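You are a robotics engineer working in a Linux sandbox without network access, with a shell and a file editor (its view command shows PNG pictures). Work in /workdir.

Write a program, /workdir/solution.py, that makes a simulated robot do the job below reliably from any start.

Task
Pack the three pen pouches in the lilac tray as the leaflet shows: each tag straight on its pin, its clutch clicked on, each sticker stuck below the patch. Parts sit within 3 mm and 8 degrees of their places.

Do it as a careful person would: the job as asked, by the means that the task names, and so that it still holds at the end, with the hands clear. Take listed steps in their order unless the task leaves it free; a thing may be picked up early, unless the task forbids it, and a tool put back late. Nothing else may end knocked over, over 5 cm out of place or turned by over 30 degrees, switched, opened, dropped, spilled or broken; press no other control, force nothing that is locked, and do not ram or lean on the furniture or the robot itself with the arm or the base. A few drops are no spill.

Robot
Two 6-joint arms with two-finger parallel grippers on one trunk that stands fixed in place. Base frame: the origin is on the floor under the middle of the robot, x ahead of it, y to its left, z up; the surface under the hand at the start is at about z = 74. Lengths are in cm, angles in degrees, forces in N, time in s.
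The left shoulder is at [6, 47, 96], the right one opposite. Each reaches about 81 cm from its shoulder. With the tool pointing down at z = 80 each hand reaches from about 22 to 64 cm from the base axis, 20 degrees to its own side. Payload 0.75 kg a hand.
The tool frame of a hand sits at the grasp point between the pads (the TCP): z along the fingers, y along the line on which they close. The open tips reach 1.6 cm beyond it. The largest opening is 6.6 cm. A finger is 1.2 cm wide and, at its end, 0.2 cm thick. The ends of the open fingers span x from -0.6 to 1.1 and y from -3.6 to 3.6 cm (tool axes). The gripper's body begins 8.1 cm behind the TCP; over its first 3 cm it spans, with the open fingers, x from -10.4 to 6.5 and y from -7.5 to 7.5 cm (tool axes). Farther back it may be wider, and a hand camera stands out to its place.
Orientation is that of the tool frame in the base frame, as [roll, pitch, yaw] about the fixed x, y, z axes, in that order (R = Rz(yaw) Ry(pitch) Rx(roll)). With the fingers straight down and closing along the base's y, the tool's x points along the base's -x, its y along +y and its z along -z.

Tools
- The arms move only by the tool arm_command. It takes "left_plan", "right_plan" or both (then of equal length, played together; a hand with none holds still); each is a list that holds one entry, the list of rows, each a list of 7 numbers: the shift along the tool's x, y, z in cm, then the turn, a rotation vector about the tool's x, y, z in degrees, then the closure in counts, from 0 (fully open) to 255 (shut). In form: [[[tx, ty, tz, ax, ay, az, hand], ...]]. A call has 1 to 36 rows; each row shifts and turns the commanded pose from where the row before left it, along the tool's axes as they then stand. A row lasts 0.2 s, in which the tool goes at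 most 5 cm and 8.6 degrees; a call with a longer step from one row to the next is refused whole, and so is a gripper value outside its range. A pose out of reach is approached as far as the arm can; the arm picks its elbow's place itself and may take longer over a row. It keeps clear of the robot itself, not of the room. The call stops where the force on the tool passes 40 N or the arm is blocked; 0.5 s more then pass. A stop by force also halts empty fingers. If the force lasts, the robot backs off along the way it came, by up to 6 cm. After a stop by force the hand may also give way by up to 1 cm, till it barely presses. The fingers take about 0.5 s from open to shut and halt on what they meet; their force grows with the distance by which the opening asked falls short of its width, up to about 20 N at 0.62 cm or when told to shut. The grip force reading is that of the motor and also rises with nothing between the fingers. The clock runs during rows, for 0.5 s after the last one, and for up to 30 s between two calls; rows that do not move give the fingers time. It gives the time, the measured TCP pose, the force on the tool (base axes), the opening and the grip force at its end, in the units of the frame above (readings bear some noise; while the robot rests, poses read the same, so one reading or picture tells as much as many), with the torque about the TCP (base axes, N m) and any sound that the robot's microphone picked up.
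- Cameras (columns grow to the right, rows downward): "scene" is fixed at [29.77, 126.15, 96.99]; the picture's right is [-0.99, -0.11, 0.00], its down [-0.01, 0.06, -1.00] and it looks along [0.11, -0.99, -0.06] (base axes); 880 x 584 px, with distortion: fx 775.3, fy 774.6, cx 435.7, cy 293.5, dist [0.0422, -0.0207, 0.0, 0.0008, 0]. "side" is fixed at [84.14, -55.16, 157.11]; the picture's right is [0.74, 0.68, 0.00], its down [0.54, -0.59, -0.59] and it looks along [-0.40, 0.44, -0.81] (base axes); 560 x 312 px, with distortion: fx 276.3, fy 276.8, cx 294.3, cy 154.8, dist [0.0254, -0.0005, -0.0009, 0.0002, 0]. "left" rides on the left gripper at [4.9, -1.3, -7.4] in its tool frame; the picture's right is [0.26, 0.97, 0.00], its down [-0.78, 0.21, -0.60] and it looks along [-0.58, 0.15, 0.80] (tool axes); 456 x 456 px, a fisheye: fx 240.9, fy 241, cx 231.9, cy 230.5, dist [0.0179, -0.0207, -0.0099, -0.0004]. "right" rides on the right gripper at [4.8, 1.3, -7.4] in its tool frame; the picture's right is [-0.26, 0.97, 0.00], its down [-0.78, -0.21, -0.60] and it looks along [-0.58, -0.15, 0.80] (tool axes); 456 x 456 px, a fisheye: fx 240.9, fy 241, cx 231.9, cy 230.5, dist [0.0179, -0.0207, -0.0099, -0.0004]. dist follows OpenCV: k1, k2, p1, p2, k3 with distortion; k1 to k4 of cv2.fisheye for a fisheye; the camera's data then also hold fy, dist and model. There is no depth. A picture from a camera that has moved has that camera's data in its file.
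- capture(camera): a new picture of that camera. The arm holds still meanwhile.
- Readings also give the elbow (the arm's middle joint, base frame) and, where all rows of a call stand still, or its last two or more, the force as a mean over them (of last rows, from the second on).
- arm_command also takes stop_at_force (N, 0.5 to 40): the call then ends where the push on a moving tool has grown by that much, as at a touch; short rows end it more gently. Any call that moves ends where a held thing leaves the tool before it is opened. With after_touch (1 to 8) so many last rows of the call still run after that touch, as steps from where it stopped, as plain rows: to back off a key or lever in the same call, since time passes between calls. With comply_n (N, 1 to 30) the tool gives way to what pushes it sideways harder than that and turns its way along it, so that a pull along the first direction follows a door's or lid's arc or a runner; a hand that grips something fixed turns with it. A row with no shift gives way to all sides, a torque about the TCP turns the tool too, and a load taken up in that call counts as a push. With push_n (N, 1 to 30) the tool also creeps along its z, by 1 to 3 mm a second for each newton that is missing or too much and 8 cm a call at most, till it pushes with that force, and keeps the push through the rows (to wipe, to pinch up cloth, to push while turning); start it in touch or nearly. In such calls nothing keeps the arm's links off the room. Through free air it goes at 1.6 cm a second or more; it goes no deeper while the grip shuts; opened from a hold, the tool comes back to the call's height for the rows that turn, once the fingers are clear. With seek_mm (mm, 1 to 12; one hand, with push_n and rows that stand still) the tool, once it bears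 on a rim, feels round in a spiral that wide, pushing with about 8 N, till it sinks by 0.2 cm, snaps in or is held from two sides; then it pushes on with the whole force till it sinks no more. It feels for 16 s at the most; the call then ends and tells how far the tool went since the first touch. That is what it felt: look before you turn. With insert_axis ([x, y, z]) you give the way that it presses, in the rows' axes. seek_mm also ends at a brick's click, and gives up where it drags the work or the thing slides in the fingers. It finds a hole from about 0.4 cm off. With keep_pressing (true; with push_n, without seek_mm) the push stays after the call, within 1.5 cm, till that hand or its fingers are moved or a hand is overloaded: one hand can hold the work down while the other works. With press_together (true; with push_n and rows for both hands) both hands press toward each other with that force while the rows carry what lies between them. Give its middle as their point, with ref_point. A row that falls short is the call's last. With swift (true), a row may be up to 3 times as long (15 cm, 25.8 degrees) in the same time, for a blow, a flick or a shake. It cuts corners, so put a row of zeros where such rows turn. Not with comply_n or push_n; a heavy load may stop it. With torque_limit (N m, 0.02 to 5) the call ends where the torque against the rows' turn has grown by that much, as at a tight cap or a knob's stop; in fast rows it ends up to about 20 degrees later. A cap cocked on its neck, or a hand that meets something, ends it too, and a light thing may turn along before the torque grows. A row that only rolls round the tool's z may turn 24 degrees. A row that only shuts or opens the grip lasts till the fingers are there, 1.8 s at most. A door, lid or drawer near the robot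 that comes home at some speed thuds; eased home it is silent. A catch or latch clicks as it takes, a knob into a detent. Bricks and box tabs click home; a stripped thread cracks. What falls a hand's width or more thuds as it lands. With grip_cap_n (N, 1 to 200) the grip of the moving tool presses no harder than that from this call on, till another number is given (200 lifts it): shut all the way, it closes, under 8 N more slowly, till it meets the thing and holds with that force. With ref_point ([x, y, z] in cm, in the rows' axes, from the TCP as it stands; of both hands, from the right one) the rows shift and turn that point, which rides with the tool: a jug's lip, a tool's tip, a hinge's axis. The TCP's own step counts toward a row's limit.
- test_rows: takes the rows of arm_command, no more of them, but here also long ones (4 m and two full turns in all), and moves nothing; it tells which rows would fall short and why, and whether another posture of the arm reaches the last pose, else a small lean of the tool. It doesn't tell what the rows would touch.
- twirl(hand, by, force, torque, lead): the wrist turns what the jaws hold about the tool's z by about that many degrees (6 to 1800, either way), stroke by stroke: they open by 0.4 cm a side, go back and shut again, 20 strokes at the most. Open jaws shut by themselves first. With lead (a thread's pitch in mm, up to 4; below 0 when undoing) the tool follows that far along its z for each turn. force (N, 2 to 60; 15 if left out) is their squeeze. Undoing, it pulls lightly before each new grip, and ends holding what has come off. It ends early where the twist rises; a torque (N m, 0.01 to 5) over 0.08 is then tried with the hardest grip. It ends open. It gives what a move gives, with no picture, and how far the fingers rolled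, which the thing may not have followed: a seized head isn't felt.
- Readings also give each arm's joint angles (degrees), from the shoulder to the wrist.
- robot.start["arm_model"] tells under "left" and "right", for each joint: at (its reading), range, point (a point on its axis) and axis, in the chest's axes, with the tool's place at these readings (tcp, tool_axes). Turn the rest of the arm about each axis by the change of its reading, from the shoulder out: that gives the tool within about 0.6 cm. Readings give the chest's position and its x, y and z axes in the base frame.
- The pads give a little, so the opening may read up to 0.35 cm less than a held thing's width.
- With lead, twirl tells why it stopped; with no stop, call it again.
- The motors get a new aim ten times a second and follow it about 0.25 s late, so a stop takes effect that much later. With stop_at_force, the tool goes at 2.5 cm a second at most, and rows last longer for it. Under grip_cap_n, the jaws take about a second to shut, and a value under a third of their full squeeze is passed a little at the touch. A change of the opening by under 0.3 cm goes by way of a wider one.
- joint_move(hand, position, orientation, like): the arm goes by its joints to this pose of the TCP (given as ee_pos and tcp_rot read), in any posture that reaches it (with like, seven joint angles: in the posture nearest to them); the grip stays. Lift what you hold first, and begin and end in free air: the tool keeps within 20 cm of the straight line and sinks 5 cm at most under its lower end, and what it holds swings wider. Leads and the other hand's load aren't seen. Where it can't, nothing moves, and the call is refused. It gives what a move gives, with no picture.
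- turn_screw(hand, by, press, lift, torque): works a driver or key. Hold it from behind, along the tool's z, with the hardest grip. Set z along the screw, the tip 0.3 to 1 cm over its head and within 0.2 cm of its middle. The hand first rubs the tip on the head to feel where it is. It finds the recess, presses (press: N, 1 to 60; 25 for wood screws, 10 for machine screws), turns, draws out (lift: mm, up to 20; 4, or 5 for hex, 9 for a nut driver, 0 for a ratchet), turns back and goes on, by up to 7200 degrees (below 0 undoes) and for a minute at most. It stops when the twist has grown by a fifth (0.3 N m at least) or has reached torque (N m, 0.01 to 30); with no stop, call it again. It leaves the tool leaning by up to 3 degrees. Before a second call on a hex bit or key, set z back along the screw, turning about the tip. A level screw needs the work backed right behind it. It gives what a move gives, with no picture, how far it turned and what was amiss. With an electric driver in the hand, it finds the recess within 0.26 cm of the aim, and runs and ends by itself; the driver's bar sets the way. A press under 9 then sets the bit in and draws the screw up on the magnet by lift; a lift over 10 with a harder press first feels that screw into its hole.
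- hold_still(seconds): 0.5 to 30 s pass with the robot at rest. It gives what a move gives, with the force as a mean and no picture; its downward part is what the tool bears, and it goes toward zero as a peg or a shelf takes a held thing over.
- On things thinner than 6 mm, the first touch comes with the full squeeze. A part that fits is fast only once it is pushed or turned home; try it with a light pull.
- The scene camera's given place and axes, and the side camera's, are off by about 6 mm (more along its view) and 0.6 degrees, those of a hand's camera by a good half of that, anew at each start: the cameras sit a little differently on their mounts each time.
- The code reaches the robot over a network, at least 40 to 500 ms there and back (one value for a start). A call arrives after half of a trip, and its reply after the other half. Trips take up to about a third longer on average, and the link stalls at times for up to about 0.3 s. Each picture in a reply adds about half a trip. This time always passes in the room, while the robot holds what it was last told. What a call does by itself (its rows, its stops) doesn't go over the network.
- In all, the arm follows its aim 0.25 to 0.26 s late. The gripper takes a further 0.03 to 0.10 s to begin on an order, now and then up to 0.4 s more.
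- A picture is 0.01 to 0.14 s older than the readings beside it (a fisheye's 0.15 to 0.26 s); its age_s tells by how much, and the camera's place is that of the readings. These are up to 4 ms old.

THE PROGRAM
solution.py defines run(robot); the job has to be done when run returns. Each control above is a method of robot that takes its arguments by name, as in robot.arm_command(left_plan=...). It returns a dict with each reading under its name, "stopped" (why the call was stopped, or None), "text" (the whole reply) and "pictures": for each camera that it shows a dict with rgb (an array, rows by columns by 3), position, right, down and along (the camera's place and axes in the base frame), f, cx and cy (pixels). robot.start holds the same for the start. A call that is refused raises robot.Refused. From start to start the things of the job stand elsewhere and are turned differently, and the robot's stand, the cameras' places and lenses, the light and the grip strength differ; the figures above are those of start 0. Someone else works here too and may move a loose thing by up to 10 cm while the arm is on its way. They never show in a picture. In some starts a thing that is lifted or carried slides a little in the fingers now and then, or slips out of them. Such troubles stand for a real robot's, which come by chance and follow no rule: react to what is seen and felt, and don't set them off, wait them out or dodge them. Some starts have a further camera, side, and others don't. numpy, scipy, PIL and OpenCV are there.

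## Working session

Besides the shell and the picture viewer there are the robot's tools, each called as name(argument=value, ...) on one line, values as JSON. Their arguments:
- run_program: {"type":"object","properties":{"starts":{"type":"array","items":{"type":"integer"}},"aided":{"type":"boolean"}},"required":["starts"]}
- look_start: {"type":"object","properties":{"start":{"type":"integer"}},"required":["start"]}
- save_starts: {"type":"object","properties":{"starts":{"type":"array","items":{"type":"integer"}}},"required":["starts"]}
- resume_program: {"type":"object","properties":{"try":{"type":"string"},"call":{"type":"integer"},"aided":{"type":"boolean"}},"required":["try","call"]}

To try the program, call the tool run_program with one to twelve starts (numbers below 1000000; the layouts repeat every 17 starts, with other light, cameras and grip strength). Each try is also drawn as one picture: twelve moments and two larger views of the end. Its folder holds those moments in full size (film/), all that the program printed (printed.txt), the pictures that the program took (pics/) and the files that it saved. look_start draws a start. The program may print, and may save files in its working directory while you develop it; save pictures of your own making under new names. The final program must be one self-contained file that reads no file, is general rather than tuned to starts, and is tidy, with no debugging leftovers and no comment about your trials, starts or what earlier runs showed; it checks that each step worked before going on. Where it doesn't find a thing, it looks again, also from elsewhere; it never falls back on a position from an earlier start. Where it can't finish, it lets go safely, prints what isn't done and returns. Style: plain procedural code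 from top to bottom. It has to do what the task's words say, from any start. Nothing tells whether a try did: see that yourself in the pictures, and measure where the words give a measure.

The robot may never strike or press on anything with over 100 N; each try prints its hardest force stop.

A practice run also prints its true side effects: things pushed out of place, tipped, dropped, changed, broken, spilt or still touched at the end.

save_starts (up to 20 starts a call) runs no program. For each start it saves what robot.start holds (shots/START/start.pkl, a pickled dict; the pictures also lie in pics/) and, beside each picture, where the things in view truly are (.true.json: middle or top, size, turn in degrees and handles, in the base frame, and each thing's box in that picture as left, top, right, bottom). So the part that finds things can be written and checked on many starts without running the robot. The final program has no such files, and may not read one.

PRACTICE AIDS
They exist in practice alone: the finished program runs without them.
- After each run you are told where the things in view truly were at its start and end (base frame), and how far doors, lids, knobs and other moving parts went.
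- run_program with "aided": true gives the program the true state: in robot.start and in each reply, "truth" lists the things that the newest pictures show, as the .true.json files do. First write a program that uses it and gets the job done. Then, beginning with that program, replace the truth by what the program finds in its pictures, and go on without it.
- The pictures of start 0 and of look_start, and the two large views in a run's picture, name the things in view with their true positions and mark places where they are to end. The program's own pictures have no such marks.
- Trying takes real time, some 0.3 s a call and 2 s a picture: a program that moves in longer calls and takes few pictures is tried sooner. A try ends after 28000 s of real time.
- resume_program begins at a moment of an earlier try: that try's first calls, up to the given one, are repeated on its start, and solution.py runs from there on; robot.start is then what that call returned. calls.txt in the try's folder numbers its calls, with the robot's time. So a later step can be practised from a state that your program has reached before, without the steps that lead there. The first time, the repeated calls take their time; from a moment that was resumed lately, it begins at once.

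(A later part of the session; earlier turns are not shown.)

```bash
cd /workdir && cat src/60_things.py src/70_kinds.py src/75_scene.py
```

```text
# ---------------------------------------------------------------- the things' shapes

# A pouch's, tag's or sticker's frame lies in the middle of its top, with x toward the pin or the hole.
# A clutch's frame lies in its middle, with z toward its dome.
POCKETS = {"red": -8.0, "blue": 0.0, "black": 8.0}         # the leaflet's order across the tray; the pins lie at the far end
POUCH_HALF, POUCH_HEIGHT, PIN_HEIGHT = (8.25, 2.6), 3.2, 0.92
PIN_AT, PATCH_AT, STICKER_AT = 6.2, -0.4, -5.1
HOLE_AT, TAG_THICKNESS, STICKER_THICKNESS = 1.28, 0.1, 0.3
FOOT = np.array([0, 0, -0.65])
TURNED_OVER = frame((0, 0, -POUCH_HEIGHT), about_x(np.pi))

POUCH_HULL = np.vstack([oblong(0, 0, z, POUCH_HALF[0] - inset, POUCH_HALF[1] - inset, 1.5 - inset)[1::3]
                        for inset, drop in ((0.7, 0), (0.43, 0.05), (0.2, 0.2), (0.05, 0.43), (0, 0.7))
                        for z in (-drop, drop - POUCH_HEIGHT)])
TAG_HULL = np.vstack([oblong(0, 0, z, 2.73, 2.43, 0.9)[1::3] for z in (0, -TAG_THICKNESS)])
STICKER_HULL = np.vstack([circle(0, 0, z, 1.7)[::2] for z in (-0.03, -STICKER_THICKNESS)])
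CLUTCH_HULL = np.vstack([circle(*FOOT, 0.75)]
                        + [circle(0, 0, 0.65 - 0.2 * part ** 2, 0.75 * part) for part in (0.3, 0.6, 0.8, 1)])


def free_arcs(discs, spacing, sign, holes=()):
    """The outline of a union of discs, without what lies in the holes."""
    rows = np.vstack([outline(circle(x, y, 0, radius), spacing, sign) for x, y, radius in discs])
    for x, y, radius in (*discs, *holes):
        rows = rows[np.hypot(rows[:, 0] - x, rows[:, 1] - y) > radius - 0.01]
    return rows


def both_edges(lines, half_width):
    """The two edges of dark lines."""
    across = half_width * lines[:, 3:] @ about_z(np.pi / 2).T
    return np.vstack([np.hstack([lines[:, :3] + sign * across, sign * lines[:, 3:]]) for sign in (1, -1)])


def leaf_lines():
    """The lines round a tag's four leaves."""
    leaf = np.vstack([(1.2, 0.56, 0), circle(2.03, 1.09, 0, 0.52)[np.r_[54:72, 0:18]],
                      circle(1.53, 1.75, 0, 0.52)[np.r_[70:72, 0:35]], (0.86, 1.15, 0)])
    lines = np.vstack([outline(leaf * (sx, sy, 1), 0.2, sx * sy) for sx in (1, -1) for sy in (1, -1)])
    return lines[np.hypot(lines[:, 0], lines[:, 1]) > 1.8]


PATCH_EDGES = outline(oblong(PATCH_AT, 0, 0, 1.75, 1.75, 0.02), 0.2)
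DISC_EDGES = free_arcs([(0, 0, 1.58)], 0.14, -1)
MOON, MOON_BITE = (0.22, 0.06, 0.73), (0.42, -0.28, 0.62)
TAG_PRINT = np.vstack([free_arcs([(0, 0, 1.6)], 0.14, -1, [(HOLE_AT, 0, 0.45)]),
                       free_arcs([MOON], 0.12, 1, [(*MOON_BITE[:2], 0.72)]),
                       [row for row in free_arcs([MOON_BITE], 0.12, -1) if np.hypot(*(row[:2] - MOON[:2])) < 0.6]])
TAG_EDGES = np.vstack([both_edges(leaf_lines(), 0.05), TAG_PRINT])
HUB_EDGES = free_arcs([(0, 0, 0.92)], 0.14, 1)
STICKER_RINGS = np.vstack([HUB_EDGES, free_arcs([(0, 0, 1.56)], 0.14, -1)])


# ---------------------------------------------------------------- seeing the things

def fit_patch(view, guess, reach=1.0):
    """A pouch's pose from its white patch alone."""
    seeds = seek_outline(view, view.green, guess, PATCH_EDGES, reach, np.arange(-8, 9, 4) * DEG)
    spread = [0.5, 0.5, 0.5, 0.005, 0.005, 0.1]
    fits = [fit_outline(view, view.green, seed, PATCH_EDGES, spread, (5, 3, 2, 2)) for _, seed in seeds[:2]]
    fits = [fit for fit in fits if fit.share > 0.7 and fit.seen * fit.share > 0.5]
    return max(fits, key=lambda fit: fit.good.sum()).pose if fits else None


def top_colours(view, pose):
    """The colours that show of a pouch's top beside its patch, and those of the patch."""
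    return [np.vstack([rgb[valid] for rgb, valid, _ in (plan_view(view, pose @ frame((x, 0, 0)), *half, 0.2) for x in places)])
            for places, half in (((4.5, -4.9), (2.5, 1.7)), ((PATCH_AT,), (1.5, 1.5)))]


def bears_patch(view, pose):
    top, white = top_colours(view, pose)
    return len(top) > 400 and len(white) > 60 and np.median(top[:, 1]) < 0.6 * np.percentile(white[:, 1], 75)


def headline_contrast(view, pose):
    """How much darker than its surroundings the arched headline looks that a patch bears on the pin's side."""
    across = np.linspace(-1.2, 1.2, 25)
    arches = [np.stack([PATCH_AT + along - 0.1 * across ** 2, across, 0 * across], axis=1) for along in (0.68, 1.0, 1.32)]
    pixels = project(view, apply(pose, arches))
    below, line, above = np.log(sample(view.green, pixels) + 5)
    valid = sample(view.clear, pixels).min(axis=0) > 0.9
    return ((below + above) / 2 - line)[valid].sum() / max(valid.sum(), 1)


def fit_whole_pouch(view, seed, turns, least):
    """A pouch's pose round a patch; the body's outline and the patch's headline tell which way it lies."""
    spread = [0.5, 0.5, 0.8, 0.15, 0.1, 0.1]
    patch = fit_outline(view, view.green, seed, PATCH_EDGES, spread, (4, 3, 2))
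    if patch.share < 0.6 or patch.seen < 0.6:
        return None
    fits = []
    for turn in turns:
        pose = patch.pose @ level((PATCH_AT, 0, 0), turn * DEG) @ frame((-PATCH_AT, 0, 0))
        headline = headline_contrast(view, pose)
        for reaches in ((5, 3), (3, 2)):
            edges = np.vstack([PATCH_EDGES, silhouette(view, pose, POUCH_HULL, 0.3, -1)])
            fit = fit_outline(view, view.green, pose, edges, spread, reaches, 5)
            pose = fit.pose
        fits.append((fit.good.sum() + 100 * headline, fit))
    fit, body = max(fits, key=lambda each: each[0])[1], slice(len(PATCH_EDGES), None)
    sound = fit.good[:len(PATCH_EDGES)].mean() > 0.5 and fit.good[body].sum() > least * fit.visible[body].sum() > 50 * least
    return fit.pose if sound and bears_patch(view, fit.pose) and tilt_of(fit.pose) < 45 * DEG else None


def is_fallen(pose):
    return tilt_of(pose) > 50 * DEG


def facing(pose, eye):
    """The cosine of the angle from which an eye sees a thing's top."""
    eye = apply(inverse(pose), eye)
    return eye[2] / np.linalg.norm(eye)


def fit_fallen_pouch(view, pose):
    """The pose of a pouch on its side, from its outline, which doesn't tell its top from its bottom."""
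    middle = frame((0, 0, POUCH_HEIGHT / 2))
    pose, hull = pose @ inverse(middle), apply(middle, POUCH_HULL)
    for reaches, roll in (((16, 10), 0.01), ((8, 5), 0.03), ((4, 3), 0.06), ((3, 2), 0.06)):
        edges = silhouette(view, pose, hull, 0.3, -1)
        fit = fit_outline(view, view.green, pose, edges, [1.5, 0.3, 1.5, roll, 0.15, 0.03], reaches, 5)
        pose = fit.pose
    return pose @ middle if fit.share > 0.6 and fit.seen > 0.6 and abs(pose[2, 2]) < 0.6 and pose[2, 3] > TABLE + 2 else None


def see_pouch(job, view, guess, turns=(0, 180)):
    if is_fallen(guess):
        return fit_fallen_pouch(view, guess)
    yaws = np.arange(-20, 21, 5) * DEG
    seeds = [seed for height in (0, -0.8, 0.8)
             for seed in seek_outline(view, view.green, raised(guess, height), PATCH_EDGES, 2.5, yaws, 0.08)]
    return fit_whole_pouch(view, max(seeds, key=lambda seed: seed[0])[1], turns, 0.35) if seeds else None


def colour_of(view, pose):
    """An upright pouch's colour, from the least glaring parts of its top held against the white of its patch."""
    if is_fallen(pose):
        return None
    top, white = top_colours(view, pose)
    red, _, blue = (np.median(top[np.argsort(top[:, 1])[:len(top) // 2]], axis=0) + 15) / np.percentile(white, 75, axis=0)
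    return "red" if red > 1.35 * blue else "blue" if blue > 1.35 * red else "black"


def see_tag(job, view, guess):
    fits = []
    for _, seed in seek_outline(view, view.grey, guess, TAG_PRINT, 1.5, np.arange(-42, 43, 6) * DEG)[:1]:
        for _ in range(2):
            rough = fit_outline(view, view.grey, seed, TAG_PRINT, [0.5, 0.5, 0.6, 0.2, 0.25, 0.15], (6, 4, 2), 5)
            seeds = seek_outline(view, view.grey, rough.pose, TAG_EDGES, 0.2, np.arange(-9, 10, 3) * DEG)
            seed = seeds[0][1] if seeds else rough.pose
            fits.append(fit_outline(view, view.grey, seed, TAG_EDGES, [0.3, 0.3, 0.3, 0.1, 0.1, 0.1], (4, 2, 2), 5))
            seed = fits[-1].pose
    fits = [fit for fit in fits if fit.share > 0.72 and fit.seen > 0.55]
    return min(fits, key=lambda fit: fit.miss).pose if fits else None


def spokes_of(view, pose):
    """The eightfold pattern in the brightness round a sticker's middle: a complex number for its strength and its turn."""
    angles = np.arange(360) * DEG
    rings = np.multiply.outer(np.linspace(0.35, 0.62, 5), np.stack([np.cos(angles), np.sin(angles), 0 * angles], axis=1))
    pixels = project(view, apply(pose, rings))
    light, valid = np.log(sample(view.grey, pixels) + 5).mean(axis=0), sample(view.clear, pixels).min(axis=0) > 0.9
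    light = (light - light[valid].sum() / max(valid.sum(), 1)) * valid
    return -light @ np.exp(8j * angles) / (np.linalg.norm(light) * np.sqrt(180) + 1e-9)


def see_sticker(job, view, guess):
    """A sticker's pose; its eight spokes give the turn nearest to the guess.  Under glare only its rim shows."""
    for _, seed in seek_outline(view, view.grey, guess, STICKER_RINGS, 1.5)[:2]:
        fit = fit_outline(view, view.grey, seed, STICKER_RINGS, [0.5, 0.5, 0.5, 0.1, 0.1, 0], (4, 3, 2, 2), 5)
        if fit.share > 0.75 and fit.seen > 0.6:
            return fit.pose @ level(ORIGIN, np.angle(spokes_of(view, fit.pose)) / 8)
    rim = silhouette(view, guess, STICKER_HULL, 0.14)
    for _, seed in seek_outline(view, view.grey, guess, rim, 1.0)[:1]:
        fit = fit_outline(view, view.grey, seed, rim, [0.5, 0.5, 0.2, 0.02, 0.02, 0], (4, 3, 2))
        glare = plan_view(view, fit.pose, 1, 1, 0.1)[0].mean(axis=2)
        if fit.share > 0.55 and fit.seen > 0.6 and np.median(glare) > 215:
            return fit.pose
    return None


def fit_clutch(view, pose, spread, rounds=((8, 4), (3, 2))):
    bare = altered(view, clear=view.lens)
    for reaches in rounds:
        fit = fit_outline(bare, view.yellow, pose, silhouette(view, pose, CLUTCH_HULL, 0.08), spread, reaches, 1.5)
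        pose = fit.pose
    return fit


def clutch_pose(place, tilt, yaw=0.0):
    """A clutch whose dome is tipped from upright by tilt toward the heading yaw."""
    return frame(place, about_z(yaw) @ about_y(tilt))


def contours_of(mask, operation, size):
    cleaned = cv2.morphologyEx(mask, operation, np.ones((size, size)))
    return cv2.findContours(cleaned, cv2.RETR_EXTERNAL, cv2.CHAIN_APPROX_NONE)[0]


def yellow_contours(view):
    """The outlines of yellow areas, by several standards."""
    red, green, blue = np.moveaxis(blurred(view.rgb, 0.8) + 1, 2, 0)
    for limit in (0.38, 0.54, 0.26):
        mask = np.uint8((blue < limit * green) & (green > 0.64 * red) & (green < 1.35 * red) & (green > 35) & (view.lens > 0))
        yield from contours_of(mask, cv2.MORPH_CLOSE, 3)


def yellow_blobs(job, view):
    """The middles of the yellow things of a clutch's size."""
    places, ground = [], blocks_of(job, []) + [block(pouch.pose, POUCH_HALF) for pouch in things_of(job, POUCH)]
    floors = sorted({each.top for each in ground}, reverse=True)
    for contour in yellow_contours(view):
        moments = cv2.moments(cv2.convexHull(contour))
        if moments["m00"] < 15 or cv2.contourArea(contour) < 0.6 * moments["m00"]:
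            continue
        middle = np.array([moments["m10"], moments["m01"]]) / moments["m00"]
        options = np.array([on_level(view, middle, floor + 0.7) for floor in floors])
        place = options[np.argmin(np.abs(heights(ground, options) - floors) > 0.05)]
        width = view.focal[0] * 1.65 / np.linalg.norm(place - view.pose[:3, 3])
        sides = np.array(cv2.minAreaRect(contour)[1]) + 1
        if (0.6 * width < sides.min() and sides.max() < 1.6 * width and sample(view.clear, middle) > 0.9
                and rays(view, middle)[2] < -0.35 and all(np.linalg.norm(place - other) > 1.2 for other in places)):
            places.append(place)
    return places


def hole_contrast(view, pose):
    """How much darker the middle of a clutch's foot looks than the ring round it."""
    middle, ring = (sample(view.grey, project(view, apply(pose, circle(*FOOT, radius)))) for radius in (0.08, 0.47))
    return 1 - middle.mean() / (np.percentile(ring, 25) + 1)


def rim_contrast(view, pose):
    """How much the brightness changes where a clutch's side meets the end that faces the camera."""
    eye = apply(inverse(pose), view.pose[:3, 3])
    rim, inward = (0.45, -1) if eye[2] > 0 else (FOOT[2], 1)
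    near = circle(0, 0, 0, 1) @ eye > 0.7 * np.hypot(*eye[:2])
    end, side = (np.log(sample(view.green, project(view, apply(pose, points[near]))) + 3)
                 for points in (circle(0, 0, rim + 0.08 * (eye[2] > 0), 0.55), circle(0, 0, rim + 0.25 * inward, 0.75)))
    return min(abs(np.median(end - side)), 0.8)


def see_clutch(job, view, guess):
    """A clutch's pose near a guess: upright, upside down or on its side."""
    places = [place for place in yellow_blobs(job, view) if np.linalg.norm(place - guess[:3, 3]) < 3]
    if not places:
        return None
    place, options = min(places, key=lambda place: np.linalg.norm(place - guess[:3, 3])), []
    for tilt, yaw in [(0, 0), (180, 0)] + [(90, yaw) for yaw in range(0, 360, 30)]:
        middle = on_level(view, project(view, place), place[2] + (0.05 if tilt == 90 else -0.05))
        spread = [0.01, 0.3, 0.3, 0.25, 0.01, 0] if tilt == 90 else [0.3, 0.3, 0.01, 0.01, 0.01, 0]
        fit = fit_clutch(view, clutch_pose(middle, tilt * DEG, yaw * DEG), spread)
        sight = view.pose[:3, 3] - middle
        foot_shows = -fit.pose[:3, 2] @ sight / np.linalg.norm(sight) >= 0.3
        evidence = (0.5 if hole_contrast(view, fit.pose) < 0.25 else -0.5) * foot_shows
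        as_guessed = fit.pose[:3, 2] @ guess[:3, 2] > 0.8
        options.append((fit.miss + evidence - 0.3 * rim_contrast(view, fit.pose) - 0.05 * as_guessed, fit))
    fit = min(options, key=lambda option: option[0])[1]
    return fit.pose if fit.share > 0.45 else None


def spot_discs(job, view, reach):
    """The tags and stickers that a picture shows on rails, on the board, on the table or on pouches."""
    eye, pouches, fits = view.pose[:3, 3], things_of(job, POUCH), []
    for (height, handicap), kind in product(((RAIL + 0.15, 0), (BOARD - 0.3, 0.06), (2.1, 0)), DISCS):
        ring = DISC_EDGES if kind is TAG else HUB_EDGES
        for score, seed in seek_outline(view, view.grey, level((*eye[:2], height)), ring, reach, cell=0.12)[:12]:
            if score < 0.4 or height > 0 and not any(apart(pouch.pose, seed) < 10 for pouch in pouches):
                continue
            if kind is TAG:
                turned = seek_outline(view, view.grey, seed, TAG_PRINT, 0.3, np.arange(0, 360, 10) * DEG)
                seed = turned[0][1] if turned else seed
            for tilt, reaches in ((0.06, (3, 2)), (0.4, (5, 3, 2))):
                fit = fit_outline(view, view.grey, seed, TAG_PRINT if kind is TAG else STICKER_RINGS,
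                                  [0.5, 0.5, 0.4, tilt, tilt, 0.15 * (kind is TAG)], reaches, 5)
                least = 0.88 if kind is TAG else 0.95 - 0.3 * min(0.7, abs(spokes_of(view, fit.pose)))
                if fit.share > least and fit.seen > 0.7:
                    fits.append((fit.miss + handicap + tilt / 3, kind, fit.pose))
    found = []
    for _, kind, pose in sorted(fits, key=lambda fit: fit[0]):
        pixel, sight = project(view, pose[:3, 3]), np.linspace(pose[:3, 3], eye, 40)
        if (all(np.hypot(*(on_level(view, pixel, other[2, 3]) - other[:3, 3])[:2]) > 1.5 for _, other in found)
                and (heights(blocks_of(job, pouches), sight) - sight[:, 2]).max() < 1.3):
            found.append((kind, pose))
    return found


def spot_fallen_pouches(view, reach, upright):
    """The pouches that lie on their sides: dark bars that aren't upright pouches."""
    view, found = altered(view, clear=view.clear.copy()), []
    for pose in upright:
        mask_out(view, apply(pose, POUCH_HULL), 4)
    rgb, valid, places = plan_view(view, level((*view.pose[:2, 3], BOARD + POUCH_HALF[1])), reach, reach, 0.25)
    for limit in (0.4, 0.55):
        dark = np.uint8(valid & (blurred(rgb[..., 1], 1) < limit * np.median(view.rgb[view.clear > 0, 1])))
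        for contour in contours_of(dark, cv2.MORPH_OPEN, 4):
            middle, sides, angle = cv2.minAreaRect(np.float32(places[contour[:, 0, 1], contour[:, 0, 0], :2]))
            if 14 < max(sides) < 22 and 3 < min(sides) < 11:
                bar = level((*middle, places[0, 0, 2]), (angle + 90 * (sides[0] < sides[1])) * DEG)
                found.append((POUCH, fit_fallen_pouch(view, bar @ frame((0, -POUCH_HEIGHT / 2, 0), about_x(np.pi / 2)))))
    return found


def spot_things(job, view):
    """The kind and pose of everything that a picture shows on the table."""
    eye = view.pose[:3, 3]
    reach = min(28, 1.5 * eye[2] + 3)
    found = [(CLUTCH, level(place)) for place in yellow_blobs(job, view)] + spot_discs(job, view, reach)
    yaws = np.arange(0, 90, 10) * DEG
    for score, seed in seek_outline(view, view.green, level((*eye[:2], 1.4)), PATCH_EDGES, reach, yaws, 0.14)[:6]:
        if score > 0.4:
            found.append((POUCH, fit_whole_pouch(view, seed, (0, 90, 180, 270), 0.5)))
    if job.searches > 1 and not all_known(job, POUCH):
        upright = [pose for kind, pose in found if kind is POUCH and pose is not None]
        found += spot_fallen_pouches(view, reach, upright + [pouch.pose for pouch in things_of(job, POUCH)])
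    return [(kind, pose) for kind, pose in found if pose is not None and TABLE - 1 < pose[2, 3] < 6
            and (WORK_AREA[0] - 3 < pose[:2, 3]).all() and (pose[:2, 3] < WORK_AREA[1] + 3).all()
            and np.hypot(*(pose[:2, 3] - eye[:2])) < 1.3 * reach]


# ---------------------------------------------------------------- how each kind of thing is handled

def edge_grip(depth, yaw, pitch):
    """Fingertips that reach depth below the middle of a thin thing and meet its edge squarely."""
    lean = abs(pitch)
    behind, ahead = np.array((11, 20) if pitch >= 0 else (20, 11)) * DEG
    first = -depth * np.tan(lean + behind)
    last = min(depth / np.tan(lean + 1e-3), 0.98 / np.cos(lean) - depth * np.tan(lean - ahead))
    along = np.sign(pitch) * (0.49 * np.cos(lean) - (first + last) / 2)
    return level(ORIGIN, yaw) @ pointing((along, 0, 0.49 * np.sin(lean) - depth), 0, pitch)


def new_kind(name, grips, **facts):
    """The facts about a kind of thing.

    grips: a cost and a fingertip pose in its frame for each; hull, parts: its shape; see: what measures its pose;
    opening, gap, release: how far apart the fingers are before, in and after the grip; width: the readings that count
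    as a hold; lead: the point that is aimed; hover, tolerance: at what height and how well it is aimed;
    turns: those after which it looks the same; roll: the sine of how far the hand may lean sideways with it.
    """
    return SimpleNamespace(name=name, grip_costs=np.array([cost for cost, _ in grips]),
                           grips=np.array([grip for _, grip in grips]), **facts)


TAG_DIAGONALS = (51.3, -51.3, 128.7, -128.7)              # the headings at which the pads meet two leaves' tips squarely
POUCH = new_kind(
    "pouch", [((x / 4) ** 4 + abs(x) / 8, pointing((x, 0, -1.4), yaw * DEG, pitch * DEG))
              for x, yaw, pitch in product((0, -2, 2, -4, 4, -6.2, 6.2), (0, 180), range(-30, 41, 10))]
    + [(abs(x) / 4, frame((0, side, -POUCH_HEIGHT / 2), about_x(-side * 90 * DEG))           # for one that lies on its side
        @ pointing((x, 0, 0), yaw * DEG, pitch * DEG))
       for side, x, yaw, pitch in product((1, -1), (0, -3, 3), (0, 180), range(-30, 41, 10))],
    hull=POUCH_HULL, parts=[(ORIGIN, POUCH_HALF), ((PIN_AT, 0, PIN_HEIGHT), (0.2, 0.2))], see=see_pouch,
    opening=FULL_OPENING, gap=5.1, width=(2.8, 5.5), release=FULL_OPENING,
    lead=ORIGIN, hover=1.8, tolerance=0.11, turns=[0], roll=0.72)
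TAG = new_kind(
    "tag", [(cost, raised(edge_grip(depth, yaw * DEG, pitch * DEG), -TAG_THICKNESS / 2))
            for (cost, depth), yaw, pitch in product(((0, 0.45), (4, 0.05)), TAG_DIAGONALS, range(-20, 46, 5))]
    + [(8, backed(pointing((0, y, 0), yaw * DEG, pitch * DEG), -0.4))        # end to end, for a tag between two pouches
       for y, yaw, pitch in product((1.1, -1.1), (90, -90), range(-30, 71, 10))],
    hull=TAG_HULL, parts=[(ORIGIN, (2.7, 2.4))], see=see_tag,
    opening=FULL_OPENING, gap=5.8, width=(5.15, 6.15), release=FULL_OPENING,
    lead=np.array([HOLE_AT, 0, 0]), hover=1.5, tolerance=0.06, turns=[0], roll=0.45)
CLUTCH = new_kind(
    "clutch", [(0, backed(pointing(ORIGIN, 0, pitch * DEG), -0.12)) for pitch in (*range(-180, 180, 10), 35, 45)]
    + [(3, frame(rotation=about_x(roll * DEG)) @ backed(pointing(ORIGIN), -0.12)) for roll in (90, -90)],
    hull=CLUTCH_HULL, parts=[((0, 0, 0.7), (0.8, 0.8))], see=see_clutch,
    opening=2.7, gap=1.4, width=(1.1, 1.65), release=2.7,
    lead=FOOT, hover=1.4, tolerance=0.045, turns=range(0, 360, 15), roll=0.22)
STICKER = new_kind(
    "sticker", [((np.sin(yaw * DEG) / 0.6) ** 2, raised(edge_grip(0.13, yaw * DEG, pitch * DEG), -STICKER_THICKNESS / 2))
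                for yaw, pitch in product(range(-180, 180, 10), range(-20, 46, 5))],
    hull=STICKER_HULL, parts=[(ORIGIN, (1.7, 1.7))], see=see_sticker,
    opening=4.2, gap=3.25, width=(2.95, 3.5), release=3.75,
    lead=ORIGIN, hover=0.9, tolerance=0.07, turns=[0], roll=0.45)
PINCH = new_kind(
    "pinch", [(0, shifted(edge_grip(0.5, 0, pitch * DEG), (3.4, 0, 0.05))) for pitch in range(0, 46, 5)], roll=0.45)
KINDS, DISCS = (POUCH, TAG, CLUTCH, STICKER), (TAG, STICKER)
MOUNTS = {"tag": level((PIN_AT - HOLE_AT, 0, TAG_THICKNESS)), "clutch": level((PIN_AT, 0, TAG_THICKNESS - FOOT[2])),
          "sticker": level((STICKER_AT, 0, STICKER_THICKNESS))}


# ---------------------------------------------------------------- what is known to lie where

def new_job(robot):
    arms = {hand: new_arm(robot, hand) for hand in HANDS}
    return SimpleNamespace(arms=arms, working=arms["left"], tray=np.eye(4), rails=[], things=[], hint=ORIGIN, searches=0,
                           mishaps=[], before_leaflet=[ORIGIN[:2]])


def things_of(job, kind):
    return [thing for thing in job.things if thing.kind is kind]


def others(job, thing):
    return [each for each in job.things if each is not thing]


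def placed(job, kind, colour):
    """The thing of this kind that has been seen in its place on or as the pouch of this colour, or None."""
    return next((thing for thing in things_of(job, kind) if thing.home == colour), None)


def goal_of(job, kind, colour):
    if kind is POUCH:
        return job.tray @ frame((0, POCKETS[colour], POCKET_FLOOR + POUCH_HEIGHT))
    return placed(job, POUCH, colour).pose @ MOUNTS[kind.name]


def is_over_tray(job, pose):
    return (np.abs(apply(inverse(job.tray), pose[:3, 3])[:2]) < TRAY_HALF).all()


def settled(pose):
    """A measured pose, made level where it nearly is."""
    return level(pose[:3, 3], yaw_of(pose)) if tilt_of(pose) < 5 * DEG else pose


def forget(job, thing, place):
    job.things, job.hint = others(job, thing), place


def grounded(job, view, pose):
    """A flat thing's pose; where it seems to lie a little under the ground, it is moved up along the line of sight."""
    ground = heights(blocks_of(job, []), pose[:3, 3]) + TAG_THICKNESS
    if not 0 < ground - pose[2, 3] < 0.8:
        return pose
    return frame(on_level(view, project(view, pose[:3, 3]), ground), pose[:3, :3])


def note_things(job, view):
    """Add what a picture shows to what is known; a nearer sight replaces a farther one."""
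    for kind, pose in spot_things(job, view):
        distance = np.linalg.norm(pose[:3, 3] - view.pose[:3, 3])
        thing = next((each for each in job.things if (each.kind is kind or each.kind in DISCS and kind in DISCS)
                      and apart(each.pose, pose) < (2 if kind is CLUTCH else 3.3)), None)
        if thing is None:
            thing = SimpleNamespace(home=None, distance=np.inf, failures=0)
            job.things.append(thing)
        if distance < thing.distance and not thing.home:
            thing.kind, thing.pose, thing.distance = kind, settled(grounded(job, view, pose)), distance
            thing.colour = colour_of(view, pose) if kind is POUCH else None
            note_rail(job, thing)
            job.before_leaflet.append(pose[:2, 3])


def all_known(job, kind):
    things = things_of(job, kind)
    return len({thing.colour for thing in things} if kind is POUCH else things) >= len(POCKETS)


def search(job, kinds):
    """Look over the table, starting where something was last missed, till all things of these kinds are known.

    Each search looks from other angles than the one before.
    """
    places = [np.array([x, y, BOARD]) for x in (-8, 10) for y in (-40, -22, 0, 22, 40)]
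    swing, job.searches = (0, 25, -25)[job.searches % 3], job.searches + 1
    place = np.r_[np.clip(job.hint[:2], *WORK_AREA), BOARD]
    if POUCH not in kinds:
        note_things(job, look_at(job, place, 7, -swing))
    while not all(all_known(job, kind) for kind in kinds):
        note_things(job, look_at(job, place, 13, swing))
        if not places:
            break
        place = places.pop(int(np.argmin([np.linalg.norm(each - job.hint) + np.linalg.norm(each - place) for each in places])))


def look_closely(job, kind):
    """Measure each loose thing of a kind anew from near by."""
    for thing in things_of(job, kind):
        pose = None if thing.home else kind.see(job, look_at(job, thing.pose[:3, 3], 5), thing.pose)
        if pose is not None:
            thing.pose, thing.distance = settled(pose), 0


def look_at_side(job, pouch):
    """Find out which face of a fallen pouch is its top: the one in view bears the patch or it doesn't."""
    for swing in (0, 30, -30):
        view, pouch.distance = look_at(job, pouch.pose[:3, 3], 7, swing, pouch.pose), np.inf
        note_things(job, view)
        if not is_fallen(pouch.pose):
            return
        pose = fit_fallen_pouch(view, pouch.pose)
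        for face in () if pose is None else (pose, pose @ TURNED_OVER):
            if facing(face, view.pose[:3, 3]) > 0.5 and len(top_colours(view, face)[1]) > 200:
                pouch.pose = face if bears_patch(view, face) else face @ TURNED_OVER
                return
    forget(job, pouch, pouch.pose[:3, 3])


def is_on_rail(job, thing):
    """The tags and the stickers start out on narrow rails, with their rims free on both sides."""
    return (thing.kind in DISCS and abs(thing.pose[2, 3] - RAIL) < 0.7 and thing.pose[2, 2] > 0.99
            and not is_over_tray(job, thing.pose))


def note_rail(job, thing):
    if is_on_rail(job, thing):
        rail = level((*thing.pose[:2, 3], RAIL))
        job.rails = [each for each in job.rails if apart(inverse(each.into), rail) > 3.3]
        job.rails.append(block(rail, (3.5, 1.3 if thing.kind is TAG else 1.0)))


def shift_tray(job, move):
    job.tray = move @ job.tray
    for thing in job.things:
        if thing.home:
            thing.pose = move @ thing.pose


def sight_tray(job, view):
    """Measure the tray anew, as it may have been moved; False if it isn't made out.

    Its rows of holes also fit a hole or two off, so those fits are compared.
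    """
    view = altered(view, clear=view.clear.copy())
    for pouch in things_of(job, POUCH):
        mask_out(view, apply(pouch.pose, POUCH_HULL))
    spread, reaches = [0.5, 0.5, 0.1, 0.003, 0.003, 0.03], (5, 3, 2)
    fit = fit_outline(view, view.grey, job.tray, TRAY_EDGES, spread, reaches)
    rivals = [fit_outline(view, view.grey, fit.pose @ frame((slip, 0, 0)), TRAY_EDGES, spread, reaches) for slip in TRAY_SLIPS]
    rival = max(rivals, key=lambda each: each.good.sum())
    if rival.good.sum() > 1.12 * fit.good.sum() + 3:
        fit = rival
    if fit.share < 0.7 or fit.good.sum() < 30:
        guess = search_tray(view, job.tray[:3, 3], 12)
        fit = None if guess is None else fit_tray(view, guess)
    if fit:
        shift_tray(job, settled(fit.pose) @ inverse(job.tray))
    return bool(fit)


def sight_pouch(job, view, pouch):
    """Measure a packed pouch anew by its patch, if need be after its tray; False if the patch isn't made out."""
    pose = fit_patch(view, pouch.pose)
    if pose is None:
        pose = fit_patch(view, pouch.pose, 3.0)
    if pose is None and sight_tray(job, view):
        pose = fit_patch(view, pouch.pose)
    if pose is None:
        return False
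    if apart(pose, pouch.pose) > 0.8:
        shift_tray(job, settled(pose) @ inverse(pouch.pose))
    move = settled(pose) @ inverse(pouch.pose)
    for thing in job.things:
        if thing.home == pouch.home:
            thing.pose = move @ thing.pose
    return True
```

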